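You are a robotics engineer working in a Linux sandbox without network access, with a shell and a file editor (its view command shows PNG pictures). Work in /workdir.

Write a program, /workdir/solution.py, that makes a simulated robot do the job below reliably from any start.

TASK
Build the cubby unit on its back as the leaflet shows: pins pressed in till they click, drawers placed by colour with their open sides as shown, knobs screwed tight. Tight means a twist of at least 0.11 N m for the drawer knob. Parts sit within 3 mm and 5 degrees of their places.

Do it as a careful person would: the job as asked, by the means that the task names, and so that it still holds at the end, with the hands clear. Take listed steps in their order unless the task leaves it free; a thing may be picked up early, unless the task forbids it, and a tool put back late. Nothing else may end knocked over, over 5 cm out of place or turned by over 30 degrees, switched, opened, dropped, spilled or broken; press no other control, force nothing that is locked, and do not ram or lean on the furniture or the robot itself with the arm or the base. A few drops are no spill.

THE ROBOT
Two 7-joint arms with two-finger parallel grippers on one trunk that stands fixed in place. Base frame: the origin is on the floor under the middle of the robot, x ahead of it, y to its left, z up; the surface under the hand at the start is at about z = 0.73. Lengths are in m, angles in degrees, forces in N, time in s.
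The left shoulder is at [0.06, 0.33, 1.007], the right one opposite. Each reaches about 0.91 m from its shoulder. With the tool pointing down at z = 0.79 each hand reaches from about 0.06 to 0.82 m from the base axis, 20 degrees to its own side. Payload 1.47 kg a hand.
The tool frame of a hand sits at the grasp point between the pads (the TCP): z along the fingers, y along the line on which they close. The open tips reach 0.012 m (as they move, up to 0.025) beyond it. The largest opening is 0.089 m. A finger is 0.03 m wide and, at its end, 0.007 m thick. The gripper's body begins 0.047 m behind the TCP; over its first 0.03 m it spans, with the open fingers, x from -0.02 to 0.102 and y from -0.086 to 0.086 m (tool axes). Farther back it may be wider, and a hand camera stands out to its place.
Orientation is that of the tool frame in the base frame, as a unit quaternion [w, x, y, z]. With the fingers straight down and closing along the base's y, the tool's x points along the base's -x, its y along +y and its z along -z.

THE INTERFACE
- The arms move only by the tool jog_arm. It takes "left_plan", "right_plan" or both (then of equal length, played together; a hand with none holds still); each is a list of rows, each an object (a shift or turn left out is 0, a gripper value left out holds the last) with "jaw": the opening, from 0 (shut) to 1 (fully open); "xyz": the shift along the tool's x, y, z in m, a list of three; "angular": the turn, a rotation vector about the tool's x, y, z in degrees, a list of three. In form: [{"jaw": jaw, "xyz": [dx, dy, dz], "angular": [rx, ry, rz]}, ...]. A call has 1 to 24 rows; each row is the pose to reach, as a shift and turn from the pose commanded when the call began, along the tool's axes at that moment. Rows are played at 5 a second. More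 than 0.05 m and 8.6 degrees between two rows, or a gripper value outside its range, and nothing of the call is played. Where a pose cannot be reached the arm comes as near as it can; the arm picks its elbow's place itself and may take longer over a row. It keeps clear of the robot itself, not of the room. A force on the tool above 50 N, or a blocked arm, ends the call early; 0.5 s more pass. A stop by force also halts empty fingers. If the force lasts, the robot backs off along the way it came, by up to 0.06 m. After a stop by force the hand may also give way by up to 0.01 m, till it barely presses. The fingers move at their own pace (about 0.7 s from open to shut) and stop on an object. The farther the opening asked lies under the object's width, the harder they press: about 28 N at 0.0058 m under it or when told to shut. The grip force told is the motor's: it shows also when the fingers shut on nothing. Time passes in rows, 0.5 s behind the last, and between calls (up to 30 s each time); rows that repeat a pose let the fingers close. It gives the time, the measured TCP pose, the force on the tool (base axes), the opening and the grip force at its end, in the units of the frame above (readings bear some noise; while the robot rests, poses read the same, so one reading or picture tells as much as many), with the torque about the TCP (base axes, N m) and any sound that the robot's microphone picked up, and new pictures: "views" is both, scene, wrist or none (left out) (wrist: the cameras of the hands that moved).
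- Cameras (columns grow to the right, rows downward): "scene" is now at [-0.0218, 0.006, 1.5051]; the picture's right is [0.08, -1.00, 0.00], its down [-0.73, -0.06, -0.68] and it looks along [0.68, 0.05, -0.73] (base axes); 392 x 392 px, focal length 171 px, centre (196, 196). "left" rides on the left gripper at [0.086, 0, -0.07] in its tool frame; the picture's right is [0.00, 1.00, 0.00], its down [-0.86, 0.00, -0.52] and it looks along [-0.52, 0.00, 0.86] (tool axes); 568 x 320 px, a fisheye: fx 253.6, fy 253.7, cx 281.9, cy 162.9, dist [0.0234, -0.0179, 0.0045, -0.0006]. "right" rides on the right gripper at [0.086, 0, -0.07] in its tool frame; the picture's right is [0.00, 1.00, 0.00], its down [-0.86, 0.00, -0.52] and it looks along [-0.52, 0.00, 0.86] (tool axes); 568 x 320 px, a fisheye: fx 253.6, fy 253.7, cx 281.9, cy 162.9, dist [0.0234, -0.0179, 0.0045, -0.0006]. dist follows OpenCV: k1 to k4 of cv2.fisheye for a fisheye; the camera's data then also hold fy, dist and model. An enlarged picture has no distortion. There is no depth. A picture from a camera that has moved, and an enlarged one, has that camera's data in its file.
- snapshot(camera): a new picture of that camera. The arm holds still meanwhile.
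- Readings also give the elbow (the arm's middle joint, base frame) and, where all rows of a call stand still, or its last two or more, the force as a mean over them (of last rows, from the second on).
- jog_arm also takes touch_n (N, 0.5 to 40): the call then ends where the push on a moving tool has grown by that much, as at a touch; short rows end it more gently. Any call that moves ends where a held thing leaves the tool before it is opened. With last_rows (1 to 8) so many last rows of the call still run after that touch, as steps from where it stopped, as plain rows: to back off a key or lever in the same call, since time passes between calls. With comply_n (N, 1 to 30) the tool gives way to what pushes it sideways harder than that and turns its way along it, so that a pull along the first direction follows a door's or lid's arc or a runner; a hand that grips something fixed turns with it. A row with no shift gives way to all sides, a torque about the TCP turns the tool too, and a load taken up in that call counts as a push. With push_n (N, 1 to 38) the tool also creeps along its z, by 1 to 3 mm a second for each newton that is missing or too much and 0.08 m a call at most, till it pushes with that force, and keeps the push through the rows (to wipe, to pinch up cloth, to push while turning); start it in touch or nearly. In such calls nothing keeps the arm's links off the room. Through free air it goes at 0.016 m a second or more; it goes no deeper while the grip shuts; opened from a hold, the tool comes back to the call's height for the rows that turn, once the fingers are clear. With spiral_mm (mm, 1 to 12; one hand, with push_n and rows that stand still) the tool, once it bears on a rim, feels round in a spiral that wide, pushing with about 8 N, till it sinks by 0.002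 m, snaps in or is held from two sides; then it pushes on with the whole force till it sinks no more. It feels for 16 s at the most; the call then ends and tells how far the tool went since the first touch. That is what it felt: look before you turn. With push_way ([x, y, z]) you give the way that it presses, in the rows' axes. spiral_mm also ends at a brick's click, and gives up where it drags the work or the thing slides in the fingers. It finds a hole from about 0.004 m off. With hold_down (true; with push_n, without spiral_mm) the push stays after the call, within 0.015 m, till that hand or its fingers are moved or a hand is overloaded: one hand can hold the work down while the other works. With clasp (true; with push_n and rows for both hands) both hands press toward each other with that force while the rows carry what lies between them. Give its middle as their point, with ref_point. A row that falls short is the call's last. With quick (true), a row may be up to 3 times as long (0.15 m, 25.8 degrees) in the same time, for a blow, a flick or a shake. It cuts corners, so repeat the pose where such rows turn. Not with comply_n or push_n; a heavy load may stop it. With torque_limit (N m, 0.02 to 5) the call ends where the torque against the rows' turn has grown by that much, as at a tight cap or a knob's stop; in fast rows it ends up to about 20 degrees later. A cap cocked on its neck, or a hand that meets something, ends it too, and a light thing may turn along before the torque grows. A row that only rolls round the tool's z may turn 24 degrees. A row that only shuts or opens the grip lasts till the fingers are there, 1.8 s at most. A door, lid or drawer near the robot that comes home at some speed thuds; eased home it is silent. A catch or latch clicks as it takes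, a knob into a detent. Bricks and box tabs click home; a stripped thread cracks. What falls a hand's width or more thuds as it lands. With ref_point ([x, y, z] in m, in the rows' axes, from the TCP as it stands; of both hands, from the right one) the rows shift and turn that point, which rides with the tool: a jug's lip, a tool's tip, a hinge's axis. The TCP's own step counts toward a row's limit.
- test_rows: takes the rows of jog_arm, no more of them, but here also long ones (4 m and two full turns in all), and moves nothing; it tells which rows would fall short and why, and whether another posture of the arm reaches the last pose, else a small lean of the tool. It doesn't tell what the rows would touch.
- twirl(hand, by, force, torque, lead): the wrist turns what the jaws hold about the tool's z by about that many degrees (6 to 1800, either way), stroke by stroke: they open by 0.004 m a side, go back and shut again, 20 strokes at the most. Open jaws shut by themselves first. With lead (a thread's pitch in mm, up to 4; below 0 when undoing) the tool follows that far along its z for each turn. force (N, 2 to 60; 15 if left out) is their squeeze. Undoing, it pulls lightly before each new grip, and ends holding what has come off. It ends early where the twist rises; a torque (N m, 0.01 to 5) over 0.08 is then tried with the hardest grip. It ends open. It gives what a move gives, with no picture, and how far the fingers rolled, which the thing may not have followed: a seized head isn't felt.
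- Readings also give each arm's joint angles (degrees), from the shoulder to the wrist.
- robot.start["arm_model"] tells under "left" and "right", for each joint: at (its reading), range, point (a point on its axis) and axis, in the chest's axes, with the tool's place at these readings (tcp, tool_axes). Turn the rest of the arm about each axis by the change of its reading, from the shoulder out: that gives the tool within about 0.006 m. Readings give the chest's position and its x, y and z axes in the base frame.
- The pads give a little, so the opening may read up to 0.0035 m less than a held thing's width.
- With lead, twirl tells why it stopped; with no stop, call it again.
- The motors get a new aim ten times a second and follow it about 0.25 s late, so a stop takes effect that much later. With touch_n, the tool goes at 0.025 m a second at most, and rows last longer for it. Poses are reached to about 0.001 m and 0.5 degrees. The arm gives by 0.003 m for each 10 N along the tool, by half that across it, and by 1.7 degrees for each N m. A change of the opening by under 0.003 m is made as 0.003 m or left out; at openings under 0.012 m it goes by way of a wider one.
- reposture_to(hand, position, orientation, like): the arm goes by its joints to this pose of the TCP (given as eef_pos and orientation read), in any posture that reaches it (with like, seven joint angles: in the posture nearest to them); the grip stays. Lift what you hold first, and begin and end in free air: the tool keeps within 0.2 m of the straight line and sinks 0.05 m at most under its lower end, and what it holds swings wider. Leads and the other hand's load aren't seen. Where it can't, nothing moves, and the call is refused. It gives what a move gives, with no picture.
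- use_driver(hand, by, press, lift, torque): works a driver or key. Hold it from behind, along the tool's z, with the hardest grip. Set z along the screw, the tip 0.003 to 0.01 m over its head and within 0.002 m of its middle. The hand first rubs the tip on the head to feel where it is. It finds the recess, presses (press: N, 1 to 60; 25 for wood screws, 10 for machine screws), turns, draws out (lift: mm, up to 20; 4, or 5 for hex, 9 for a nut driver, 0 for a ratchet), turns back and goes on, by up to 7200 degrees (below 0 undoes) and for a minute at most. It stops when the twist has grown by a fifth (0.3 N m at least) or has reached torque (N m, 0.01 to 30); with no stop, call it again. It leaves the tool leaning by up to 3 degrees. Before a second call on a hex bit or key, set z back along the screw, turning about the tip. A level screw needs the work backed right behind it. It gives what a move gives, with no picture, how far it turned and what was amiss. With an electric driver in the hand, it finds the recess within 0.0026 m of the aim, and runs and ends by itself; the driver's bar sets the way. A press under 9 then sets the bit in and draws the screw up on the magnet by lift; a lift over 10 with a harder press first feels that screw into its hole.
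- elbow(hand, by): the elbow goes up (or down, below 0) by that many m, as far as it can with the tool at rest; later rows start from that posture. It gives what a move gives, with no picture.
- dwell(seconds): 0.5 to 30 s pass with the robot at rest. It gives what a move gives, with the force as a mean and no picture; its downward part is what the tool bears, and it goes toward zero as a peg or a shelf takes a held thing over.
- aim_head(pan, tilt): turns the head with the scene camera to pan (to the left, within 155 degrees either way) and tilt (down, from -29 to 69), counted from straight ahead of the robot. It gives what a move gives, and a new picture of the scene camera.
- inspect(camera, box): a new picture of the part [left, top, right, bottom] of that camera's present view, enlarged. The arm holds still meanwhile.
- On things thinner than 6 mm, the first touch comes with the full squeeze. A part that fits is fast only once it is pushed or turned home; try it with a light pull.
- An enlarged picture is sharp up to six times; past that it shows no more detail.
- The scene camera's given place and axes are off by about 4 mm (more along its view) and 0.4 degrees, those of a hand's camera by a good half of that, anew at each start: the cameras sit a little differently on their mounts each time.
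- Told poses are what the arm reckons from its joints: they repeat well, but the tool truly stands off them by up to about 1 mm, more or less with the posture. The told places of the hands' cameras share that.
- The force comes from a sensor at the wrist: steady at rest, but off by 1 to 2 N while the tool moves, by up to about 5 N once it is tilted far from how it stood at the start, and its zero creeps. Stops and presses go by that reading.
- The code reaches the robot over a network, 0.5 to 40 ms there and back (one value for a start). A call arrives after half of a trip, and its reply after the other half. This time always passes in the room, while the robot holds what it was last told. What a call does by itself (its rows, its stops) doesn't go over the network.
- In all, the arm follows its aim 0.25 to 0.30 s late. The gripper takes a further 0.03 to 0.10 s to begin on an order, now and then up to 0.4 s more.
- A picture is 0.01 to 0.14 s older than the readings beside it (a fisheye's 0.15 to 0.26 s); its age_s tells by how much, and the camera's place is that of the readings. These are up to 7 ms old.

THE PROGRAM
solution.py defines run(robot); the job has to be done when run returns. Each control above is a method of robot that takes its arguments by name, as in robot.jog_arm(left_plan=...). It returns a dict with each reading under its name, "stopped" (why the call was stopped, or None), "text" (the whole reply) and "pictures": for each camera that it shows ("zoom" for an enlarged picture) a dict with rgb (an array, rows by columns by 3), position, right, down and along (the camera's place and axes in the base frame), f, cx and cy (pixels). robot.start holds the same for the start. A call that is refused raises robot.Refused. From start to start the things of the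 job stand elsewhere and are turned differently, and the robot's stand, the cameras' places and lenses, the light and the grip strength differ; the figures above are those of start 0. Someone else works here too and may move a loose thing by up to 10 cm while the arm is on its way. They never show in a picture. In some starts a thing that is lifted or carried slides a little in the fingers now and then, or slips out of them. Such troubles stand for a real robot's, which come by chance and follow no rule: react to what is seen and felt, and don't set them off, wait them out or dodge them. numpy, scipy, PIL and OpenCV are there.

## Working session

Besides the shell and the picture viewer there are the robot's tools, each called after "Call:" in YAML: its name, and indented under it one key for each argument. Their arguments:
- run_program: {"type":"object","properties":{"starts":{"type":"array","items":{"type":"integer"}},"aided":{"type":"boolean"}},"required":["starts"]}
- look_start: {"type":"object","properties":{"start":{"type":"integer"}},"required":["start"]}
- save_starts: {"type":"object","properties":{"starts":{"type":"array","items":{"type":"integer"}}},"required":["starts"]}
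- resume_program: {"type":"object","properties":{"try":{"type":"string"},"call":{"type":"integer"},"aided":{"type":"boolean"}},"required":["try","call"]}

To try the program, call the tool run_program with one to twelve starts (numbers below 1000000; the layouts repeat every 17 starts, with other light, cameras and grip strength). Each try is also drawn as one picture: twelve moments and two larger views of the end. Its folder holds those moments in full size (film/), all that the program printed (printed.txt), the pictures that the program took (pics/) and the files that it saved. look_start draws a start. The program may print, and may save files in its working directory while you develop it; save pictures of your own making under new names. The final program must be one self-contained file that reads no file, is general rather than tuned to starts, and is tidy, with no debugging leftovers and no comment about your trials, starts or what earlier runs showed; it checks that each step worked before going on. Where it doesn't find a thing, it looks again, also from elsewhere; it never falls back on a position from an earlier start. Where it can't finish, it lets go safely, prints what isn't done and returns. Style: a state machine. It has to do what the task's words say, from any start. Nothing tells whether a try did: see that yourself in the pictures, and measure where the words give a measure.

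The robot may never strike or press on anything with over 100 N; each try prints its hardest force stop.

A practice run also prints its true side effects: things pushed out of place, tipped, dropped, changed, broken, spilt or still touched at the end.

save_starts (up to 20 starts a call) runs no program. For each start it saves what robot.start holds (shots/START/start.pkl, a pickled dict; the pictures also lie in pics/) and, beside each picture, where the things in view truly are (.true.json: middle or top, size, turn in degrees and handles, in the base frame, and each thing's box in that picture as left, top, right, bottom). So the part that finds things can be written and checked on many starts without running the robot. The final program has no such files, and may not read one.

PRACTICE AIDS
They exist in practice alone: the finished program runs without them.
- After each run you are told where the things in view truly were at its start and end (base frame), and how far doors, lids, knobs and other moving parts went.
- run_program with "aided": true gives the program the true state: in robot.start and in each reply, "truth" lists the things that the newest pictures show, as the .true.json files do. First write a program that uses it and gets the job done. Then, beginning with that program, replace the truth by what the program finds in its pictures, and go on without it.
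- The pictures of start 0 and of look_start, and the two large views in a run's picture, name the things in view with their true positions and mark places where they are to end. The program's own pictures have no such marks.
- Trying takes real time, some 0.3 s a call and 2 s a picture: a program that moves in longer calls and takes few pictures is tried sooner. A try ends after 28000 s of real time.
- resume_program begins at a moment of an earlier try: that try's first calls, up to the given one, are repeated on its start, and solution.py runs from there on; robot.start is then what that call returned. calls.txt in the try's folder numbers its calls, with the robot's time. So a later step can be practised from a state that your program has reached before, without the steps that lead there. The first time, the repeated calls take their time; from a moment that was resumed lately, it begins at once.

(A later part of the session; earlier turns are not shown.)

View /workdir/runs/037_start88/film.png

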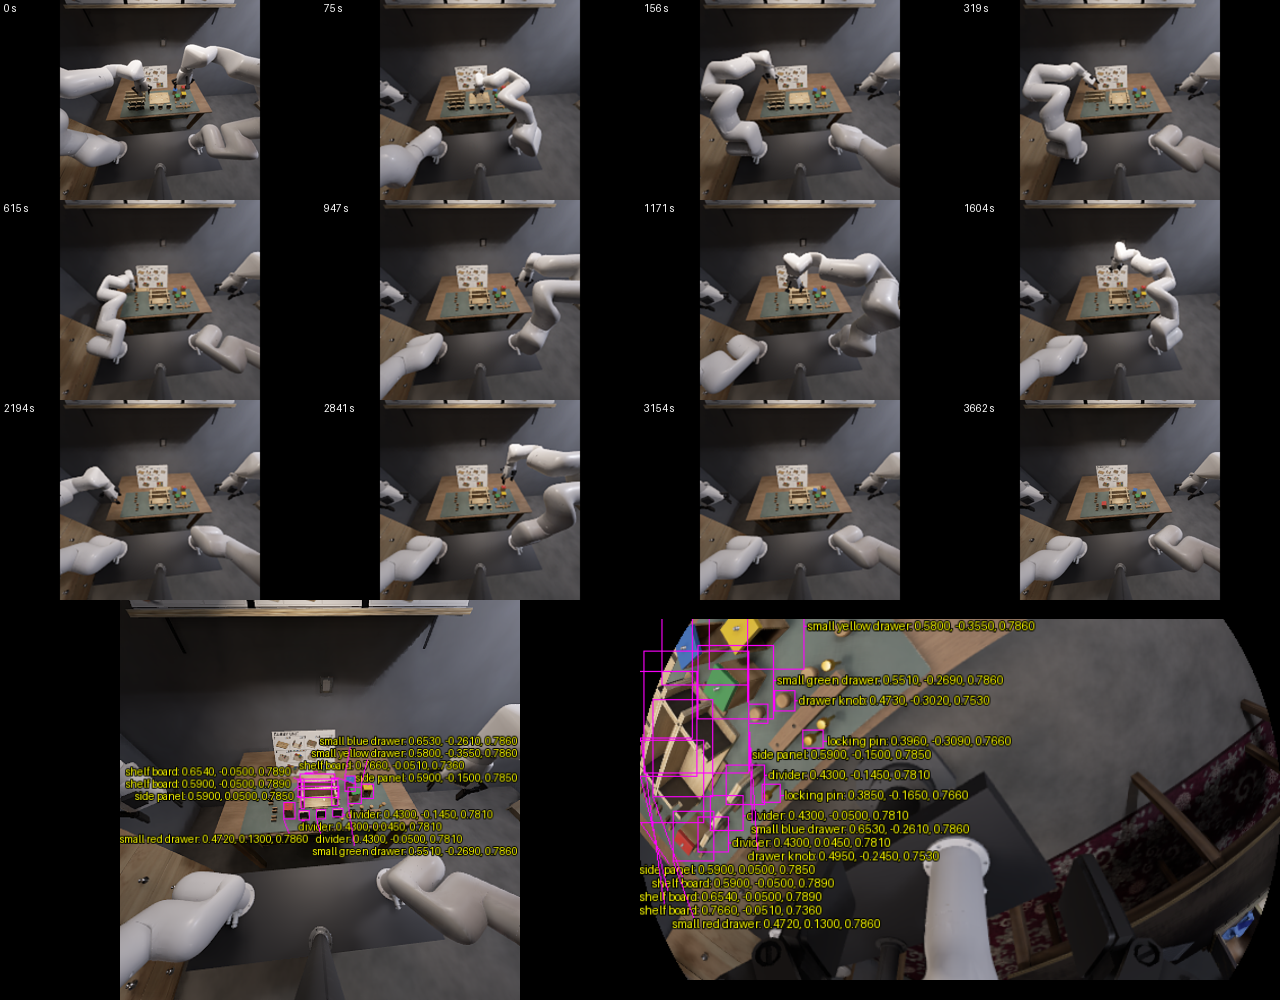

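```bash
cd /workdir && awk '$1>1850 && $1<3000' runs/037_start90/log.txt | grep -v "reposture\|update.*cpu [01] missing {}" | cut -c1-200 | grep -v "update.*missing {'knob': 1}" | head -120
```

```text
1867.8    #1109 twirl {'by': 360, 'lead': 1.0}  [] tcp [ 30.7   0.8 116.2] w35.1
1914.2    #1113 twirl {'by': 720, 'lead': 1.0, 'torque': 0.16}  [] tcp [ 31.1   0.1 111.2] w35.1
1960.8    #1117 twirl {'by': 720, 'lead': 1.0, 'torque': 0.16}  [] tcp [ 32.2  -0.2 112.8] w35.1
1993.7    #1121 twirl {'by': 720, 'lead': 1.0, 'torque': 0.16} the twist at the wrist rose to the torque asked for [] tcp [ 32.5   0.8 112.3] w35.1
1996.2   align [0.7 0.4] -0.01 aside [ 1.6 -0.3 -0.8] eye [-49. 301. 288.]
1996.2   confirm knob [235, 236] True 0.40>0.44 d [0.  0.2 0.5] rot 0.1 [ 31.9   0.5 102.5] y0 t0.0 
1996.2 STEP 19 knob left [ -19.2 -149.1   10.1] y0 t0.0 lean 0 roll -43 g [ -0.  -10.    8.9] w24 FIT 0.7 cpu 0.3
1996.2 PICK #1125
2008.1   confirm knob [237] True 0.36>0.56 d [  0.6   0.5 -22. ] rot 180.0 [ -18.6 -148.7  -11.9] y-180 t180.0 ERR[-0.   0.4  0.3] ty-10.0 tt180
2008.1 !! CHOOSE: there is no knob that a hand can take
2008.1 RECOVER #1131
2015.9 SURVEY #1133
2039.8   update [238, 239, 240, 241] [ -18.6 -148.6   19.9] y0 t0.0 cpu 3 missing {}
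2039.8     + knob 0.41 [ -18.  -148.9   10.1] y0 t0.0 ERR[0.6 0.1 0.3] ty-10.0 tt180
2061.1 STEP 19 knob left [ -18.4 -148.8   10.1] y0 t0.0 lean 0 roll -43 g [ -0.  -10.    8.9] w24 FIT 0.7 cpu 0.3
2061.1 PICK #1163
2067.0   confirm knob [246] True 0.29>0.52 d [  0.   -0.1 -22. ] rot 180.0 [ -18.4 -148.9  -11.9] y-180 t180.0 ERR[0.2 0.1 0.3] ty-10.0 tt180
2067.0 PUSH knob [ -18.4 -148.9  -11.9] y-180 t180.0 right [  15.6 -157.2   17.9] y0 t160.0 > [ -98.4 -157.3   18. ] y0 t160.0 -1.7 cpu 8.0
2067.0 SHOVE #1166
2087.9    #1174 jog_arm {'touch_n': 10} stopped in row 5 (right hand): touch [] tcp [   8.  -157.8   20. ] w0.0
2089.9 SURVEY #1176
2106.6   update [247, 248, 249, 250] [-132.4 -149.    19.9] y0 t0.0 cpu 3 missing {}
2106.6     + knob 0.46 [ -21.4 -149.2   10.1] y0 t0.0 ERR[ 0.2 -0.2  0.3] ty-11.0 tt180
2131.6 STEP 19 knob left [ -22.4 -148.8   10.1] y0 t0.0 lean 0 roll -43 g [ -0.  -10.    8.9] w24 FIT 0.7 cpu 0.4
2131.6 PICK #1205
2137.6   confirm knob [255] True 0.29>0.50 d [  1.    0.8 -22. ] rot 180.0 [ -21.4 -148.   -11.9] y-180 t180.0 ERR[0.2 1.  0.3] ty-11.0 tt180
2137.6 PUSH knob [ -21.4 -148.   -11.9] y-180 t180.0 right [  40.6 -156.3   17.9] y-90 t160.0 > [-101.4 -156.4   18. ] y-90 t160.0 -0.7 cpu 8.1
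2137.6 SHOVE #1208
2165.9 SURVEY #1219
2188.2   confirm knob [256, 257, 258, 259] True 0.26>0.51 d [-4.5 -1.4  0. ] rot 0.7 [-35.5 -67.8 102. ] y0 t0.6 
2188.2   update [256, 257, 258, 259] [-163.4 -148.2   19.9] y0 t0.0 cpu 2 missing {}
2188.2     + knob 0.46 [-123.8 -148.3   10.1] y0 t0.0 ERR[-0.2 -0.2  0.3] ty-15.0 tt180
2213.3 STEP 16 knob left [-35.7 -67.6 102.3] y0 t0.5 lean 0 roll 41 g [ 0.   0.  14.9] w24 FIT 0.2 cpu 0.3
2213.3 PICK #1250
2218.5   confirm knob [264] True 0.41>0.54 d [1.2 0.5 0.4] rot 2.8 [-34.5 -67.1 102.6] y0 t2.4 
2227.1   leg FIT [-31.  -66.4 102. ] y60 t0.0 0.2
2227.1 FIT #1259
2230.5    #1262 jog_arm {} stopped in row 2 (left hand): the force on the tool passed its limit at 58 N (the readings are from after the stop) [] tcp [-28.3 -69.9 174.5] w23.0
2230.5 !! FIT: the left hand was stopped: stopped in row 2 (left hand): the force on the tool passed its limit at 58 N (the readings are from after the stop); the commanded pose is now the measured on
2230.5 RECOVER #1262
2231.3   leg FIT [-31.  -66.4 102. ] y60 t0.0 0.2
2231.3 FIT #1263
2233.4    #1266 jog_arm {} stopped in row 2 (left hand): the force on the tool passed its limit at 60 N (the readings are from after the stop) [] tcp [-28.  -70.2 174.4] w23.0
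2233.4 !! FIT: the left hand was stopped: stopped in row 2 (left hand): the force on the tool passed its limit at 60 N (the readings are from after the stop); the commanded pose is now the measured on
2233.4 RECOVER #1266
2234.2   leg SET_DOWN [-120.  180.   10.] y90 t0.0 6.7
2234.2 SET_DOWN #1267
2239.5    #1269 jog_arm {} stopped in row 4 (left hand): the force on the tool passed its limit at 50 N (the readings are from after the stop) [] tcp [-52.1  14.  176.5] w23.0
2239.5 !! SET_DOWN: the left hand was stopped: stopped in row 4 (left hand): the force on the tool passed its limit at 50 N (the readings are from after the stop); the commanded pose is now the measur
2239.5 RECOVER #1269
2240.2   leg SET_DOWN [-120.  180.   10.] y90 t0.0 6.7
2240.2 SET_DOWN #1270
2245.2    #1272 jog_arm {} stopped in row 4 (left hand): the force on the tool passed its limit at 67 N (the readings are from after the stop) [] tcp [-73.6  90.3 180.9] w23.8
2245.2 !! SET_DOWN: the left hand was stopped: stopped in row 4 (left hand): the force on the tool passed its limit at 67 N (the readings are from after the stop); the commanded pose is now the measur
2245.2 RECOVER #1272
2252.9    #1276 jog_arm {'touch_n': 4} stopped in row 20 (left hand): touch [] tcp [ -39.9 -197.9   96. ] w24.2
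2255.9 SURVEY #1278
2276.2     + knob 0.47 [-123.7 -148.    10.1] y0 t0.0 ERR[-0.1  0.1  0.3] ty-15.0 tt180
2544.7 STEP 16 knob left [-124.4 -148.4   10.1] y0 t0.0 lean 0 roll -96 g [ 0.   0.  14.9] w24 FIT 0.2 cpu 0.3
2544.7 PICK #1474
2553.6   confirm knob [321] True 0.29>0.48 d [  1.1  -0.3 -22. ] rot 180.0 [-123.3 -148.7  -11.9] y-180 t180.0 ERR[ 0.3 -0.6  0.3] ty-15.0 tt180
2553.6 !! CHOOSE: there is no knob that a hand can take
2553.6 RECOVER #1478
2561.4 SURVEY #1480
2585.4   confirm green drawer [322, 323, 324, 325] False 0.21>0.21 d [0. 0. 0.] rot 0.0 [-31.  -66.4  80. ] y-90 t0.0  [0.0, -4.99, -4.43, -2.32]
2585.4   update [322, 323, 324, 325] [-123.2 -148.7   19.9] y0 t0.0 cpu 3 missing {}
2585.4     + green drawer 0.43 [ -37.9 -206.5   68.1] y-21 t0.0 ERR[-0.5 -0.5  0.8] ty-21.0 tt0
2585.4   update [322, 323, 324, 325] [-123.2 -148.7   19.9] y0 t0.0 cpu 5 missing {}
2585.4     + knob 0.44 [-124.2 -148.4   10.1] y0 t0.0 ERR[-0.7 -0.3  0.3] ty-15.0 tt180
2585.4     + knob 0.50 [-123.6 -149.1  -10.7] y-180 t179.8 ERR[ 0.  -1.   1.4] ty-15.0 tt180
2585.4     + green drawer 0.43 [ -37.9 -206.5   68.1] y-21 t0.0 ERR[-0.5 -0.5  0.8] ty-21.0 tt0
2612.0 STEP 12 green drawer right [ -37.9 -206.5   68.1] y-21 t0.0 lean 0 roll 45 g [0.  0.  8.7] w53 FIT 1.5 cpu 0.2
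2612.0 PICK #1511
2616.4   confirm green drawer [330] True 0.50>0.52 d [-0.   0.5 -0. ] rot 0.0 [ -37.9 -206.    68.1] y-21 t0.0 ERR[-0.5  0.   0.8] ty-21.0 tt0 [0.0, -0.46, -2.16, -1.95]
2625.2   leg FIT [-32.  -66.7  94. ] y-90 t0.0 1.5
2625.2 FIT #1520
2632.5   align [-2.  -1.2] -0.12 aside [ 0.4 -0.4 -0.6] eye [-164.  159.  263.]
2632.5   confirm green drawer [331, 332] True 0.34>0.37 d [ 0.8 -0.6  0.3] rot 0.1 [-28.8 -65.5 179.9] y-90 t0.4 ERR[ 0.5 -0.9  0.6] ty-90.0 tt0 [0.0, -1.9, -4.17, -4.08]
2642.5   align [ 0.5 -0.5] -0.10 aside [ 1.1 -1.2 -0.2] eye [-161.  159.  263.]
2642.5   confirm green drawer [333, 334] True 0.48>0.51 d [ 0.3  0.2 -0.3] rot 0.2 [-31.7 -66.5  79.7] y-90 t0.2 ERR[ 1.1 -1.2  0.4] ty-90.0 tt0 [0.0, -1.9, -4.17, -4.08]
2642.5 !! CHOOSE: there is no knob that a hand can take
2642.5 RECOVER #1533
2642.5 SURVEY #1533
2665.3   update [335, 336, 337, 338] [-121.5 -147.9   19.9] y0 t0.0 cpu 2 missing {}
2665.3     + knob 0.43 [-32.  -66.7 102. ] y0 t0.0 
2665.3     + knob 0.49 [-121.2 -147.4   10.1] y0 t0.0 ERR[ 0.3 -0.5  0.3] ty-15.0 tt180
2688.6 STEP 19 knob left [-121.2 -147.4   10.1] y0 t0.0 lean 0 roll -96 g [ 0.   0.  14.9] w24 FIT 0.2 cpu 0.3
2688.6 PICK #1563
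2696.7   confirm knob [343] True 0.31>0.52 d [ -0.5   0.2 -22. ] rot 180.0 [-121.7 -147.1  -11.9] y-180 t180.0 ERR[-0.2 -0.3  0.3] ty-15.0 tt180
2696.7 PUSH knob [-121.7 -147.1  -11.9] y-180 t180.0 right [-148.2 -132.7   15. ] y135 t160.0 > [ -74.3 -205.8   15. ] y135 t160.0 -1.2 cpu 8.4
2696.7 SHOVE #1567
2729.7 SURVEY #1579
2744.2   update [344, 345, 346, 347] [ -47.8 -220.3   19.9] y0 t0.0 cpu 3 missing {}
2744.2     + knob 0.48 [ -49.3 -217.9   10.1] y0 t0.0 ERR[-0.2  0.6  0.3] ty-11.0 tt180
2767.2 STEP 19 knob right [ -49.3 -217.9   10.1] y0 t0.0 lean 0 roll 37 g [ 0.   0.  14.9] w24 FIT 0.9 cpu 0.3
2767.2 PICK #1608
2771.5   confirm knob [352] True 0.33>0.52 d [  0.5  -1.1 -22. ] rot 179.9 [ -48.9 -219.1  -11.9] y-180 t180.0 ERR[ 0.3 -0.5  0.2] ty-11.0 tt180
2771.5 PUSH knob [ -48.9 -219.1  -11.9] y-180 t180.0 right [ -76.5 -191.6   19.4] y-45 t180.0 > [   4.5 -271.8   19.4] y-45 t180.0 -3.1 cpu 9.4
2771.5 SHOVE #1611
2799.0 SURVEY #1621
2816.4   update [353, 354, 355, 356] [  32.1 -299.3   20. ] y0 t0.0 cpu 3 missing {}
2816.4     + knob 0.47 [  24.1 -289.9   10.1] y0 t0.0 ERR[-0.1 -0.7  0.3] ty-11.0 tt180
2839.7 STEP 19 knob right [  24.1 -289.9   10.1] y0 t0.0 lean 0 roll 109 g [ 0.   0.  14.9] w24 FIT 0.9 cpu 0.3
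2839.7 PICK #1650
2846.4   confirm knob [361] True 0.37>0.56 d [  0.3   0.2 -22. ] rot 180.0 [  24.5 -289.7  -11.9] y-180 t180.0 ERR[ 0.3 -0.5  0.3] ty-11.0 tt180
2846.4 PUSH knob [  24.5 -289.7  -11.9] y-180 t180.0 right [ -37.5 -289.9   19.5] y-90 t180.0 > [ 104.5 -289.3   19.4] y-90 t180.0 -2.9 cpu 8.1
2846.4 SHOVE #1654
2877.1 SURVEY #1665
2895.5   update [362, 363, 364, 365] [ 166.5 -289.    19.9] y0 t0.0 cpu 4 missing {}
2895.5     + knob 0.45 [ 127.1 -287.1   10.1] y0 t0.0 ERR[ 1.  -0.4  0.3] ty-15.0 tt180
2919.2 STEP 19 knob right [ 127.1 -287.1   10.1] y0 t0.0 lean 0 roll 21 g [ 0.   0.  14.9] w24 FIT 0.9 cpu 0.3
2919.2 PICK #1694
2923.1   confirm knob [370] False 0.26>0.26 d [0. 0. 0.] rot 0.0 [ 127.1 -287.1   10.1] y0 t0.0 ERR[ 1.  -0.4  0.3] ty-15.0 tt180
2923.1 !! PICK: the knob is not where it was
2923.1 RECOVER #1697
2925.4 SURVEY #1699
2939.3   update [371, 372, 373, 374] [ 127.1 -287.1   19.9] y0 t0.0 cpu 3 missing {}
2939.3     + knob 0.42 [ 127.2 -286.9   10.1] y0 t0.0 ERR[ 1.  -0.2  0.3] ty-15.0 tt180
2962.2 STEP 19 knob right [ 127.2 -286.9   10.1] y0 t0.0 lean 0 roll 21 g [ 0.   0.  14.9] w24 FIT 0.9 cpu 0.3
2962.2 PICK #1726
```

```bash
cd /workdir && f() { awk -v a=$2 -v b=$3 '$1>a && $1<b' runs/037_start$1/log.txt | grep -v "reposture\|RECOVER" | cut -c1-170; }; echo 92; f 92 660 950; echo 95; f 95 610 935; echo 87; f 87 520 600; echo 89; f 89 1410 1480;  f 89 2150 2260
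```

```text
92
 671.1   update [107, 108, 109, 110] [  90. -290.   20.] y0 t0.0 cpu 2 missing {'locking pin': 1}
 689.2   update [111, 112, 113, 114] [-160. -200.   20.] y0 t0.0 cpu 2 missing {'locking pin': 1}
 707.8   update [115, 116, 117, 118] [-130. -290.   20.] y0 t0.0 cpu 3 missing {'locking pin': 1}
 726.4   update [119, 120, 121, 122] [-140. -400.   20.] y0 t0.0 cpu 2 missing {'locking pin': 1}
 748.8   update [123, 124, 125, 126] [ 130. -440.   20.] y0 t0.0 cpu 2 missing {'locking pin': 1}
 770.2   update [127, 128, 129, 130] [-30. 290.  20.] y0 t0.0 cpu 1 missing {'locking pin': 1}
 787.8   update [131, 132, 133, 134] [130. 300.  20.] y0 t0.0 cpu 1 missing {'locking pin': 1}
 805.4   update [135, 136, 137, 138] [-170.  300.   20.] y0 t0.0 cpu 1 missing {'locking pin': 1}
 825.9   update [139, 140, 141, 142] [   0. -580.   20.] y0 t0.0 cpu 1 missing {'locking pin': 1}
 847.0   update [143, 144, 145, 146] [  0. 500.  20.] y0 t0.0 cpu 1 missing {'locking pin': 1}
 865.0   update [147, 148, 149, 150] [ 0.  0. 60.] y0 t0.0 cpu 1 missing {'locking pin': 1}
 865.0 STEP 6 locking pin right [-236.1 -311.7   23.9] y0 t0.0 lean 15 roll -5 g [ 5.4 -0.   8.3] w16 FIT 1.8 cpu 1.1
 865.0 PICK #599
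 869.8   confirm locking pin [151] True 0.57>0.59 d [ 0.2  0.2 -0. ] rot 0.0 [-235.8 -311.5   23.9] y0 t0.0 
 878.5   leg FIT [  64.2 -100.4   96. ] y0 t0.0 1.8
 878.5 FIT #608
 885.6   align [-0.6 -0.4] -0.03 aside [ 0.4 -0.5 -0.1] eye [ 66. 213. 298.]
 885.6   confirm locking pin [152, 153] True 0.52>0.61 d [0.1 0.4 0.7] rot 1.5 [  65.7 -100.2  149.2] y0 t1.7 
 885.6   confirm shelf board [152, 153] True 0.60>0.61 d [ 0.1  0.3 -0. ] rot 0.0 [64.3 -0.1 70. ] y90 t0.0 ERR[ 0.6 -1.  -0.2] ty90.0 tt0
 893.5 FASTEN #618
 903.0    #623 jog_arm {'touch_n': 28} stopped in row 19 (right hand): touch ['heard: snap'] tcp [ 65.  -99.7 105.9] w0.0
 905.0   align [ 0.4 -0.2] 0.09 aside [-0.3  0.3 -0.2] eye [-486.    2.  726.]
 905.0   confirm locking pin [154, 155] True 0.54>0.56 d [-0.3  0.1 -0.2] rot 0.6 [  63.9 -100.1   81.8] y0 t0.7 
 905.0 STEP 7 locking pin right [-210.7 -237.9    0.8] y-4 t67.8 lean 23 roll -22 g [-14.8   0.    8.8] w16 FIT 4.0 cpu 1.2
 905.0 PICK #627
 909.4   confirm locking pin [156] True 0.45>0.62 d [ 1.7  0.3 -0.6] rot 1.1 [-209.1 -237.6    0.2] y-3 t68.6 ERR[ 2.2 -1.2  2.6] ty-79.0 tt68
 917.0   leg FIT [-64. 100.  96.] y120 t0.0 4.0
 917.0 FIT #636
 926.5   align [-0.5 -0.5] 0.03 aside [ 0.6 -0.9 -0.2] eye [ 68. 327. 266.]
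 926.5   confirm locking pin [157, 158] True 0.54>0.59 d [-0.1 -0.8 -0.5] rot 0.5 [-63.4  99.9 147.1] y-0 t0.2 ERR[ 0.9 -0.5  0.9] ty66.0 tt0
 926.5   confirm shelf board [157, 158] True 0.61>0.61 d [ 0.4  0.1 -0. ] rot 0.0 [-63.6   0.1  70. ] y90 t0.0 ERR[ 0.6 -1.3 -0.3] ty90.0 tt0
 934.3 FASTEN #647
 946.6    #654 jog_arm {'touch_n': 28} stopped in row 18 (right hand): touch ['heard: snap'] tcp [-62.6 100.3 106.3] w0.0
 948.6   align [-0.1 -0.3] -0.16 aside [-0.2 -1.  -0.1] eye [-485.    2.  726.]
 948.6   confirm locking pin [159, 160] True 0.53>0.53 d [ 0.2  0.  -0. ] rot 0.7 [-63.5 100.1  82. ] y0 t0.6 ERR[ 0.9 -1.4 -0.3] ty66.0 tt0
 948.6 !! CHOOSE: there is no locking pin that a hand can take
 948.6 SURVEY #658
95
 612.7   update [91, 92, 93, 94] [-182.5 -237.7   20. ] y-0 t0.0 cpu 1 missing {}
 612.7   update [91, 92, 93, 94] [-182.5 -237.7   20. ] y-0 t0.0 cpu 5 missing {}
 612.7     + locking pin 0.46 [-183.  -238.1   36. ] y-0 t0.0 ERR[ 0.7 -0.2  0.1] ty15.0 tt0
 638.4   update [95, 96, 97, 98] [ 0. -0. 60.] y-0 t0.0 cpu 1 missing {}
 638.4 STEP 7 locking pin right [-183.  -238.1   36. ] y-0 t0.0 lean 0 roll -67 g [ 0.  0. 15.] w16 FIT 0.8 cpu 1.1
 638.4 PICK #432
 642.3   confirm locking pin [99] True 0.40>0.52 d [0.5 0.5 0. ] rot 0.0 [-182.5 -237.6   36. ] y-0 t0.0 ERR[1.2 0.3 0.1] ty15.0 tt0
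 649.7   leg FIT [-64. 100.  96.] y-0 t0.0 0.8
 649.7 FIT #441
 655.3   align [-0.5  0.7] 0.02 aside [-1.4  0.7 -0.7] eye [ 66. 325. 261.]
 655.3   confirm locking pin [100, 101] True 0.47>0.55 d [ 0.3 -0.9  1.4] rot 1.5 [-62.7  98.9 149.5] y-0 t1.3 ERR[0.4 0.5 0.7] ty15.0 tt2
 655.3   confirm shelf board [100, 101] True 0.67>0.67 d [0.1 0.1 0. ] rot 0.0 [-63.9   0.1  70. ] y90 t0.0 ERR[0.3 0.7 0.1] ty90.0 tt0
 663.0 FASTEN #451
 670.6    #456 jog_arm {'touch_n': 28} stopped in row 16 (right hand): touch [] tcp [-61.5 101.6 120.2] w0.0
 675.1    #458 jog_arm {'touch_n': 36} stopped in row 15 (right hand): touch ['heard: snap'] tcp [-58.9 103.6 116.8] w0.0
 681.5   align [0.8 0.5] -0.08 aside [0.5 0.5 0.1] eye [-610.   42.  753.]
 681.5   confirm locking pin [102, 103] True 0.48>0.50 d [ 0.1 -0.1 -0.1] rot 0.1 [-64.  100.   81.9] y0 t0.1 ERR[0.  1.2 0. ] ty15.0 tt0
 681.5 !! CHOOSE: there is no locking pin that a hand can take
 681.5 SURVEY #464
 698.8   update [104, 105, 106, 107] [ -98.  -144.4   20. ] y0 t0.0 cpu 1 missing {}
 698.8   update [104, 105, 106, 107] [ -98.  -144.4   20. ] y0 t0.0 cpu 3 missing {}
 698.8     + locking pin 0.42 [ -92.2 -143.3   -2.2] y16 t77.0 
 722.7   update [108, 109, 110, 111] [-0.  0. 60.] y0 t0.0 cpu 1 missing {}
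 722.7 STEP 8 locking pin left [ -92.2 -143.3   -2.2] y16 t77.0 lean 2 roll -113 g [-22.9   0.  -16.2] w16 SET_DOWN 18.3 cpu 2.3
 722.7 PICK #492
 732.7   confirm locking pin [112] True 0.24>0.52 d [1.3 1.  1. ] rot 2.0 [ -90.9 -142.3   -1.2] y15 t78.7 
 737.4    #499 jog_arm {'touch_n': 10} stopped in row 9 (left hand): touch [] tcp [-109.9 -148.5   27.2] w30.2
 737.4 !! PICK: the fingers met something on their way
 739.7 SURVEY #501
 767.3   update [113, 114, 115, 116] [ -96.6 -143.7   20. ] y0 t0.0 cpu 1 missing {}
 767.3   update [113, 114, 115, 116] [ -96.6 -143.7   20. ] y0 t0.0 cpu 4 missing {}
 767.3     + locking pin 0.43 [ -92.6 -143.2   -1.8] y15 t80.4 
 787.9   update [117, 118, 119, 120] [-0.  0. 60.] y0 t0.0 cpu 1 missing {}
 787.9 PUSH locking pin [ -92.6 -143.2   -1.8] y15 t80.4 right [-129.  -136.6   14. ] y150 t160.0 > [ -90.9 -158.6   14. ] y150 t160.0 53.5 cpu 0.8
 787.9 SHOVE #533
 799.1    #538 jog_arm {'touch_n': 10} stopped in row 9 (right hand): touch [] tcp [-129.  -138.1   21.1] w0.0
 799.1 !! SHOVE: the fingers met something on their way
 801.3 SURVEY #540
 817.9   update [121, 122, 123, 124] [-130. -290.   20.] y0 t0.0 cpu 2 missing {}
 836.4   update [125, 126, 127, 128] [-0.  0. 60.] y0 t0.0 cpu 1 missing {}
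 836.4 PUSH locking pin [ -93.6 -142.8   -1.7] y26 t79.8 right [ -93.4 -176.    21. ] y-64 t160.0 > [-112.5 -136.4   21. ] y-64 t160.0 50.8 cpu 0.6
 836.4 SHOVE #567
 848.0 SURVEY #574
 869.4   update [129, 130, 131, 132] [-118.1 -105.8   20. ] y0 t0.0 cpu 2 missing {'locking pin': 1}
 888.0   update [133, 134, 135, 136] [-160. -200.   20.] y0 t0.0 cpu 2 missing {'locking pin': 1}
 910.1   update [137, 138, 139, 140] [-100.    0.   20.] y0 t0.0 cpu 1 missing {}
 910.1   update [137, 138, 139, 140] [-100.    0.   20.] y0 t0.0 cpu 3 missing {}
 910.1     + locking pin 0.36 [-120.8 -110.8   -3.6] y66 t82.5 
 933.5   update [141, 142, 143, 144] [-0.  0. 60.] y0 t0.0 cpu 0 missing {}
 933.5 !! CHOOSE: there is no locking pin that a hand can take
 933.5 SURVEY #632
87
 541.2   update [86, 87, 88, 89] [-100.    0.   20.] y-0 t0.0 cpu 2 missing {'locking pin': 1}
 563.9   update [90, 91, 92, 93] [ 130. -440.   20.] y-0 t0.0 cpu 2 missing {'locking pin': 1}
 583.6   update [94, 95, 96, 97] [   0. -580.   20.] y-0 t0.0 cpu 1 missing {'locking pin': 1}
 591.7   update [98, 99] [130.   0.  20.] y-0 t0.0 cpu 1 missing {'locking pin': 1}
89
1431.0    #786 twirl {'by': 720, 'lead': 1.0, 'torque': 0.16} the twist at the wrist rose to the torque asked for [] tcp [ 31.4 -65.5 111.9] w35.3
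1433.5   align [ 0.5 -0. ] 0.02 aside [ 0.9  0.9 -0.2] eye [-54. 235. 289.]
1433.5   confirm knob [169, 170] True 0.59>0.59 d [-0.1 -0.   0.3] rot 0.0 [ 32.1 -66.2 102.3] y0 t0.0 
1433.5 STEP 18 knob right [-111.9 -343.9   10. ] y0 t0.0 lean 0 roll 2 g [ 0.   0.  14.9] w24 FIT 0.2 cpu 0.3
1433.5 PICK #790
1441.3   confirm knob [171] True 0.44>0.58 d [ 0.5  0.5 -0. ] rot 0.0 [-111.4 -343.4   10. ] y0 t0.0 
1448.7   leg FIT [ 32.   0. 102.] y60 t0.0 0.2
1448.7 FIT #801
1455.2   align [-0.5  0.2] -0.03 aside [ 0.2  0.7 -0.7] eye [-49. 304. 287.]
1455.2   confirm knob [172, 173] True 0.27>0.34 d [-0.4 -1.1  0.6] rot 0.4 [ 32.5  -0.3 141.8] y1 t0.3 
1455.2   confirm yellow drawer [172, 173] True 0.56>0.59 d [ 0.2  0.5 -0. ] rot 0.0 [32.2  0.6 80. ] y-90 t0.0 ERR[0.7 0.2 0.5] ty-91.0 tt0 [0.0, -4.74, -5.92, -6.5]
1459.3    #809 jog_arm {'touch_n': 4} stopped in row 5 (right hand): touch [] tcp [ 31.6   0.8 123. ] w23.6
1459.3 FASTEN #809
1477.5    #810 twirl {'by': 360, 'lead': 1.0}  [] tcp [ 31.2   1.1 122. ] w35.7
2161.7   update [265, 266, 267, 268] [-0. -0. 60.] y0 t0.0 cpu 1 missing {}
2161.7 STEP 19 knob left [-39.9  13.9  23.4] y40 t23.1 lean 12 roll -140 g [ 3.7 -2.1 16.8] w24 SET_DOWN 7.2 cpu 4.3
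2161.7 PICK #1186
2174.4   confirm knob [269] True 0.44>0.64 d [-1.2  0.3 -1.5] rot 1.1 [-41.1  14.3  21.9] y43 t23.0 ERR[ 0.7 -0.8  1.4] ty19.0 tt0
2181.9   leg SET_DOWN [ -0. 200.  10.] y-60 t0.0 7.2
2181.9 SET_DOWN #1196
2192.0   confirm knob [270, 271] True 0.33>0.33 d [-0.  -0.2 -0.2] rot 0.2 [  2.3 198.6  40.4] y0 t1.7 ERR[1.1 0.6 2.5] ty-83.0 tt22
2195.5    #1204 jog_arm {'touch_n': 4} stopped in row 5 (left hand): touch [] tcp [ -2.3 197.   30.6] w24.5
2197.7 STEP 19 knob left [  0.4 200.   10. ] y0 t0.0 lean 0 roll 45 g [ 0.   0.  14.9] w24 FIT 0.2 cpu 0.2
2197.7 PICK #1206
2204.5   confirm knob [272] True 0.15>0.56 d [ 1.4 -4.2 -0. ] rot 0.0 [  1.8 195.7   9.9] y0 t0.0 ERR[ 0.6 -0.1  0. ] ty-80.0 tt0
2212.3   leg FIT [ 32.   66.7 102. ] y-90 t0.0 0.2
2212.3 FIT #1217
2218.7   align [-1.4 -1. ] 0.04 aside [-1.7 -1.6 -1. ] eye [ -49. -233.  283.]
2218.7   confirm knob [273, 274] True 0.38>0.38 d [-0.1 -0.  -0.6] rot 0.1 [ 33.2  68.1 141. ] y0 t0.3 ERR[ 0.7  0.1 -0.9] ty-169.0 tt1
2218.7   confirm red drawer [273, 274] True 0.44>0.46 d [ 0.5 -0.5 -0. ] rot 0.0 [32.5 66.2 80. ] y-90 t0.0 ERR[ 0.9 -0.9  0.5] ty-90.0 tt0 [0.0, -5.31, -4.96, -3.49]
2223.1    #1225 jog_arm {'touch_n': 4} stopped in row 5 (left hand): touch [] tcp [ 33.   65.5 123.5] w23.9
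2223.1 FASTEN #1225
2250.1    #1226 twirl {'by': 360, 'lead': 1.0}  [] tcp [ 32.   66.9 123.7] w35.7
```

```bash
cd /workdir && awk '$1>662 && $1<682' runs/037_start95/log.txt | cut -c1-220; sed -n 450,466p runs/037_start95/calls.txt | cut -c1-260; grep -h "touch_n': 28\|touch_n': 36" runs/03[2-7]*/log.txt | awk '{print $5, $(NF-1), ($0 ~ /snap/)}' | sort | awk '{k=$1" "int($2+0)" "$3; c[k]++} END {for (k in c) print k, c[k]}' | sort
```

```text
 663.0 FASTEN #451
 670.6    #456 jog_arm {'touch_n': 28} stopped in row 16 (right hand): touch [] tcp [-61.5 101.6 120.2] w0.0
 675.1    #458 jog_arm {'touch_n': 36} stopped in row 15 (right hand): touch ['heard: snap'] tcp [-58.9 103.6 116.8] w0.0
 681.5   align [0.8 0.5] -0.08 aside [0.5 0.5 0.1] eye [-610.   42.  753.]
 681.5   confirm locking pin [102, 103] True 0.48>0.50 d [ 0.1 -0.1 -0.1] rot 0.1 [-64.  100.   81.9] y0 t0.1 ERR[0.  1.2 0. ] ty15.0 tt0
 681.5 !! CHOOSE: there is no locking pin that a hand can take
 681.5 RECOVER #464
 681.5 SURVEY #464
450 661.9 s jog_arm
451 663.0 s jog_arm
452 663.0 s test_rows
453 665.8 s jog_arm
454 665.8 s test_rows
455 666.8 s jog_arm
456 670.6 s jog_arm
457 671.4 s jog_arm
458 675.1 s jog_arm
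459 675.9 s jog_arm
460 679.5 s jog_arm
461 680.4 s jog_arm
462 681.5 s jog_arm
463 681.5 s inspect
464 681.6 s inspect
465 682.3 s test_rows
466 686.9 s jog_arm
28} 0 1 7
28} 101 0 1
28} 105 1 25
28} 106 1 68
28} 107 1 4
28} 115 1 1
28} 116 1 2
28} 117 0 4
28} 118 0 1
28} 118 1 1
28} 119 0 4
28} 120 0 8
28} 121 0 1
28} 93 0 2
28} 94 0 1
36} 0 1 1
36} 105 1 6
36} 106 1 9
36} 107 1 1
36} 116 1 1
36} 119 0 1
```

```bash
cd /workdir && grep -A3 -h "touch_n': \(28\|36\).*snap.* 11[0-9]\.[0-9]\] w" runs/03[2-7]*/log.txt | cut -c1-200; grep -n "def press_home" -A20 parts/50_job.py
```

```text
 390.1    #258 jog_arm {'touch_n': 28} stopped in row 17 (left hand): touch ['heard: snap'] tcp [ 67.1  99.3 116.4] w0.0
 396.3   align [0.4 0. ] -0.05 aside [-0.4  0.5 -0.3] eye [-629.   -5.  737.]
 396.3   confirm locking pin [59, 60] True 0.49>0.51 d [-0.4 -0.1 -0.2] rot 0.4 [63.8 99.9 81.8] y0 t0.4 ERR[0.5 1.6 0.1] ty-132.0 tt0
 396.3 STEP 6 locking pin right [-196.7 -355.2   36. ] y0 t0.0 lean 0 roll 4 g [0. 0. 9.] w16 FIT 0.9 cpu 1.2
--
 438.9    #295 jog_arm {'touch_n': 28} stopped in row 17 (right hand): touch ['heard: snap'] tcp [ 65.3 -99.5 115.8] w0.0
 444.9   align [0.3 0.6] 0.02 aside [ 0.5 -0.  -0.2] eye [-629.   -4.  737.]
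 444.9   confirm locking pin [66, 67] True 0.52>0.54 d [-0.3 -0.  -0.1] rot 0.6 [  63.7 -100.3   81.9] y-0 t0.6 
 444.9 STEP 7 locking pin right [-192.3 -239.1   36. ] y-0 t0.0 lean 0 roll -105 g [ 0.  0. 15.] w16 FIT 1.2 cpu 1.2
--
 622.0    #433 jog_arm {'touch_n': 28} stopped in row 16 (right hand): touch ['heard: snap'] tcp [-61.7 -99.  118.3] w0.0
 628.4   align [ 0.7 -0.1] 0.11 aside [ 0.4  0.3 -0.1] eye [-613.   -2.  742.]
 628.4   confirm locking pin [94, 95] True 0.54>0.55 d [-0.   0.2 -0. ] rot 0.3 [-64.4 -99.7  82. ] y0 t0.4 
 628.4 STEP 9 divider right [-161.9   94.4   65.8] y91 t0.1 lean 0 roll 42 g [  0.    0.  -15.1] w12 FIT 0.0 cpu 0.7
--
 399.8    #266 jog_arm {'touch_n': 28} stopped in row 17 (left hand): touch ['heard: snap'] tcp [ 66.9  99.  116.8] w0.0
 406.1   align [ 0.8 -2. ] -0.12 aside [ 0.5 -1.2 -0.2] eye [-572.   -3.  746.]
 406.1   confirm locking pin [65, 66] True 0.56>0.57 d [-0.3  0.1 -0.3] rot 0.5 [ 63.7 100.1  81.7] y0 t0.5 
 406.1 STEP 6 locking pin right [-233.8 -226.5   24. ] y0 t0.0 lean 0 roll 97 g [0. 0. 9.] w16 FIT 0.9 cpu 1.2
--
 675.1    #458 jog_arm {'touch_n': 36} stopped in row 15 (right hand): touch ['heard: snap'] tcp [-58.9 103.6 116.8] w0.0
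 681.5   align [0.8 0.5] -0.08 aside [0.5 0.5 0.1] eye [-610.   42.  753.]
 681.5   confirm locking pin [102, 103] True 0.48>0.50 d [ 0.1 -0.1 -0.1] rot 0.1 [-64.  100.   81.9] y0 t0.1 ERR[0.  1.2 0. ] ty15.0 tt0
 681.5 !! CHOOSE: there is no locking pin that a hand can take
541:    def press_home(self, step, part):
542-        top = step.target[:3, 3] + (0.009 if part.shape in DRAWERS.values() else 0) * Z
543-        tools = np.array([shift(top + tip_length(0) * Z) @ turn(Z, degrees) @ FINGERS_DOWN
544-                          for degrees in range(0, 360, 10)])
545-        arm, tool = self.from_above(part, tools, 0)
546-        self.travel(arm, raised(tool, step.fit.engaged + 0.012), 0, onward=[tool])
547-        for force in PRESS_FORCES:
548-            reply = arm.feel(raised(tool, -0.016), force, step=0.003)
549-            home = abs(arm.pose[2, 3] - tool[2, 3]) < (0.004 if 'snap' in reply['text'] else 0.002)
550-            arm.move(raised(tool, arm.pose[2, 3] - tool[2, 3] + 0.015))
551-            if home:
552-                break
553-        arm.move(raised(tool, STANDOFF), opening=FULL_OPENING, settle=1)
554-        if not home:
555-            raise Trouble(f'the {part.shape.name} did not go home')
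556-
557-    def screw(self, step, part):
558-        """Starts the thread with the grip that brought the knob, and goes on with deep and centred ones."""
559-        arm, opening = self.arm, KNOB_WIDTH + SPREAD
560-        centre = (part.pose if not self.holding else step.target)[:2, 3]
561-        deep = shift(*centre, step.target[2, 3] - 0.015 + tip_length(KNOB_WIDTH))
```

```bash
cd /workdir && f() { awk -v a=$2 -v b=$3 '$1>a && $1<b' runs/037_start$1/log.txt | grep -v "reposture\|RECOVER" | cut -c1-170; }; echo 91; f 91 700 830 | head -70; echo 86; f 86 640 760
```

```text
91
 708.5   align [-0.1 -0.8] 0.02 aside [-0.7 -1.  -0.7] eye [  29. -280.  297.]
 708.5   confirm divider [105, 106] True 0.70>0.70 d [-0.1 -0.   0.3] rot 0.1 [31.9 33.3 70.3] y0 t0.1 ERR[-2.  -0.6  0.5] ty90.0 tt0
 708.5 STEP 11 divider right [-159.7    0.1   65.9] y-90 t0.1 lean 0 roll 50 g [  0.    0.  -15.1] w12 FIT 0.0 cpu 0.3
 708.5 PICK #494
 720.2   confirm divider [107] True 0.63>0.63 d [-0.3  0.6 -0. ] rot 0.0 [-160.     0.7   65.9] y-90 t0.1 ERR[-0.8  0.7  0. ] ty0.0 tt0
 727.3   leg FIT [-32.  -33.3  70. ] y180 t0.0 0.0
 727.3 FIT #506
 732.3   INJECTED DROP at [-31.8 -33.3 163.3] y0 t179.7
 732.3 !! FIT: the right hand was stopped: dropped
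 733.2   leg FIT [-32.  -33.3  70. ] y180 t0.0 0.0
 733.2 FIT #511
 737.4   align [0.6 0.6] 0.05 aside [ 0.2 -0.1  0.2] eye [-32. 276. 295.]
 737.4   confirm divider [108, 109] True 0.61>0.60 d [ 0.2 -0.1 -0.2] rot 0.2 [-62.3 -33.5 147.9] y-178 t2.1 ERR[-0.8  0.   0.2] ty-90.0 tt3
 740.4   align [0.1 0.1] -0.00 aside [ 0.6 -0.7 -0.5] eye [-32. 275. 294.]
 740.4   confirm divider [110, 111] True 0.61>0.62 d [ 0.4 -0.3 -0.1] rot 0.1 [-32.1 -33.6 184.6] y180 t0.1 ERR[-0.3 -1.  -0.3] ty-92.0 tt2
 749.5    #523 jog_arm {'touch_n': 10} stopped in row 9 (right hand): touch [] tcp [ -4.  -33.9  94.4] w12.0
 750.3   align [-0.  -0.4] -0.06 aside [ 0.6 -0.6 -0.3] eye [-32. 275. 294.]
 750.3   confirm divider [112, 113] True 0.45>0.45 d [0. 0. 0.] rot 0.0 [-31.9 -32.7  81.8] y180 t0.1 ERR[-1.1 -0.4 -0.1] ty-92.0 tt2
 754.3    #528 jog_arm {'touch_n': 10} stopped in row 6 (right hand): touch [] tcp [ -3.6 -34.3  94.3] w12.0
 755.0   align [0.3 0.2] 0.06 aside [ 0.9 -0.4 -0.4] eye [-32. 275. 294.]
 755.0   confirm divider [114, 115] True 0.48>0.50 d [0.4 0.9 1.3] rot 1.0 [-31.8 -33.   83.1] y179 t1.0 ERR[-0.8  1.1  0.3] ty-92.0 tt1
 759.0    #533 jog_arm {'touch_n': 10} stopped in row 6 (right hand): touch [] tcp [ -3.6 -34.8  94.6] w12.0
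 759.8   align [-0.2  0.2] -0.01 aside [ 0.6 -0.4 -0.5] eye [-32. 275. 294.]
 759.8   confirm divider [116, 117] True 0.45>0.49 d [-0.6 -0.1  0.1] rot 0.1 [-31.3 -33.7  82.5] y179 t0.2 ERR[-1.3  1.   0.6] ty-91.0 tt0
 763.6    #538 jog_arm {'touch_n': 10} stopped in row 5 (right hand): touch [] tcp [ -4.5 -34.5  94.7] w12.0
 764.4   align [-0.  -0.3] -0.13 aside [ 0.5 -0.6 -0.5] eye [-32. 275. 294.]
 764.4   confirm divider [118, 119] True 0.48>0.50 d [-0.1 -1.4 -0.6] rot 0.1 [-32.5 -34.8  82.5] y-180 t0.3 ERR[-1.5 -0.4  0.6] ty-91.0 tt0
 768.3    #543 jog_arm {'touch_n': 10} stopped in row 5 (right hand): touch [] tcp [ -3.1 -31.7  94.7] w12.0
 769.1   align [ 0.2 -0.1] 0.05 aside [ 0.7 -0.6 -0.5] eye [-32. 275. 294.]
 769.1   confirm divider [120, 121] True 0.50>0.51 d [0.3 0.2 0.2] rot 0.1 [-32.2 -31.8  83. ] y-180 t0.3 ERR[-0.3  0.6  0.1] ty-91.0 tt0
 773.0    #548 jog_arm {'touch_n': 10} stopped in row 5 (right hand): touch [] tcp [ -4.2 -33.7  94.8] w12.0
 773.7   align [-0.2  0.1] -0.02 aside [ 0.4 -0.5 -0.5] eye [-33. 275. 294.]
 773.7   confirm divider [122, 123] True 0.48>0.49 d [-0.3 -0.1 -0.4] rot 0.3 [-32.1 -34.4  82.8] y-180 t0.4 ERR[-1.4 -0.  -0.1] ty-91.0 tt0
 777.6    #553 jog_arm {'touch_n': 10} stopped in row 5 (right hand): touch [] tcp [ -3.1 -31.1  94.6] w12.0
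 778.4   align [ 0.4 -0.1] 0.03 aside [ 0.9 -0.7 -0.5] eye [-32. 275. 294.]
 778.4   confirm divider [124, 125] True 0.49>0.49 d [ 0.2 -0.2 -0.3] rot 0.3 [-31.4 -31.7  81.8] y180 t0.3 ERR[-1.  -0.2 -0.1] ty-91.0 tt0
 782.5    #558 jog_arm {'touch_n': 10} stopped in row 6 (right hand): touch [] tcp [ -4.8 -34.   94.6] w12.0
 783.2   align [-0.6  0.4] -0.15 aside [ 0.6 -0.2 -0.4] eye [-32. 276. 294.]
 783.2   confirm divider [126, 127] True 0.49>0.50 d [-0.  -0.1  0.1] rot 0.1 [-32.8 -35.2  82. ] y-180 t0.2 ERR[-1.3 -0.5  0.2] ty-90.0 tt0
 787.2    #563 jog_arm {'touch_n': 10} stopped in row 6 (right hand): touch [] tcp [ -2.8 -34.   94.5] w12.0
 787.9   align [ 0.3 -0.2] 0.23 aside [ 0.6 -0.4 -0.4] eye [-33. 275. 294.]
 787.9   confirm divider [128, 129] True 0.51>0.51 d [ 0.2  0.  -0.3] rot 0.1 [-31.2 -34.3  82.7] y180 t0.2 ERR[-1.3  0.1 -0.2] ty-91.0 tt0
 791.9    #568 jog_arm {'touch_n': 10} stopped in row 6 (right hand): touch [] tcp [ -4.7 -30.5  94.5] w12.0
 792.6 !! FIT: the divider does not go in
 795.4   leg SET_DOWN [-140.   180.1   65.6] y120 t0.0 6.0
 795.4 SET_DOWN #570
 804.6   confirm divider [130, 131] True 0.60>0.64 d [-0.4 -1.1  0.8] rot 0.5 [-140.4  178.3   96.2] y120 t0.4 ERR[-1.6 -0.1  0.7] ty-150.0 tt1
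 808.4    #578 jog_arm {'touch_n': 4} stopped in row 7 (right hand): touch [] tcp [-124.9  158.5   81.7] w12.0
 810.5 SURVEY #580
86
 642.5   leg FIT [32.  33.3 70. ] y180 t0.0 0.0
 642.5 FIT #452
 647.0   INJECTED DROP at [-32.7  54.1 166.7] y-30 t179.9
 647.0 !! FIT: the left hand was stopped: dropped
 647.0 SURVEY #456
 661.6   update [105, 106, 107, 108] [-77.4  68.1  19.6] y0 t0.1 cpu 0 missing {}
 661.6   update [105, 106, 107, 108] [-77.4  68.1  19.6] y0 t0.1 cpu 2 missing {}
 661.6     + divider 0.62 [-142.1  140.8    4.9] y-153 t90.6 ERR[-2.5  3.2 -0.5] ty27.0 tt90
 680.5   update [109, 110, 111, 112] [ 0.  0. 60.] y0 t0.1 cpu 1 missing {}
 680.5 STEP 10 divider left [-160.1   -0.8   65.9] y90 t0.1 lean 0 roll -40 g [  0.    0.  -15.1] w12 FIT 0.0 cpu 0.5
 680.5 PICK #481
 685.6   confirm divider [113] True 0.59>0.67 d [0.3 2.  0. ] rot 0.0 [-159.8    1.2   66. ] y90 t0.0 ERR[0.4 2.4 0. ] ty0.0 tt0
 692.9   leg FIT [32.  33.3 70. ] y180 t0.0 0.0
 692.9 FIT #490
 699.4   align [-0.1 -0.1] 0.05 aside [-0.7  0.2  0.1] eye [  32. -281.  296.]
 699.4   confirm divider [114, 115] True 0.42>0.60 d [  1.7  -0.  -69. ] rot 179.8 [ 33.6  33.8 108.9] y180 t179.6 ERR[-0.5 -0.1  9. ] ty90.0 tt1
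 699.4 !! FIT: the divider is held otherwise than planned
 701.2   leg HAND_OVER [-90.   14.3 325.9] y-89 t89.9 21.7
 701.2 HAND_OVER #497
 719.2   confirm divider [116, 117] True 0.37>0.51 d [-1.  71.1 -2.8] rot 179.3 [-90.4  84.8 323.4] y82 t89.5 ERR[-1.   1.6 -0.8] ty0.0 tt91
 719.2    #506 test_rows {} right hand would fall short: row 5, 6, 7 (row 5: the arm is stretched; short by 0.166 m and 39.0 degrees; no clear posture reaches the last po
 722.1    #509 test_rows {} right hand would fall short: row 4, 5, 6, 7 (row 4: the arm is stretched; short by 0.011 m and 2.0 degrees; no clear posture reaches the last 
 722.1    #512 test_rows {} right hand would fall short: row 4, 5, 6, 7 (row 4: the arm is stretched; short by 0.011 m and 2.0 degrees; no clear posture reaches the last 
 722.1 !! HAND_OVER: the right arm cannot get there
 722.9   leg FIT [32.  33.3 70. ] y180 t0.0 0.0
 722.9 FIT #513
 732.2   align [-0.2 -0.1] 0.01 aside [ 0.5 -0.1  0.2] eye [  32. -282.  297.]
 732.2   confirm divider [118, 119] True 0.31>0.59 d [-2.   1.4 -0.3] rot 0.8 [ 29.9  34.6 177.7] y-179 t0.9 ERR[-0.7  0.3  0.9] ty90.0 tt1
 743.9   align [-0.2 -0.5] -0.10 aside [ 0.3 -1.3 -0.1] eye [  32. -284.  296.]
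 743.9   confirm divider [120, 121] True 0.61>0.67 d [-0.3 -0.3 -0.1] rot 2.7 [31.7 33.  69.9] y-0 t2.7 ERR[-1.2  1.1  0.2] ty89.0 tt0
 743.9 STEP 11 divider left [-141.7  141.3    4.9] y-153 t90.6 lean 29 roll 140 g [  0.   23.5 -12. ] w51 HAND_OVER 12.0 cpu 8.0
 743.9 PICK #528
```

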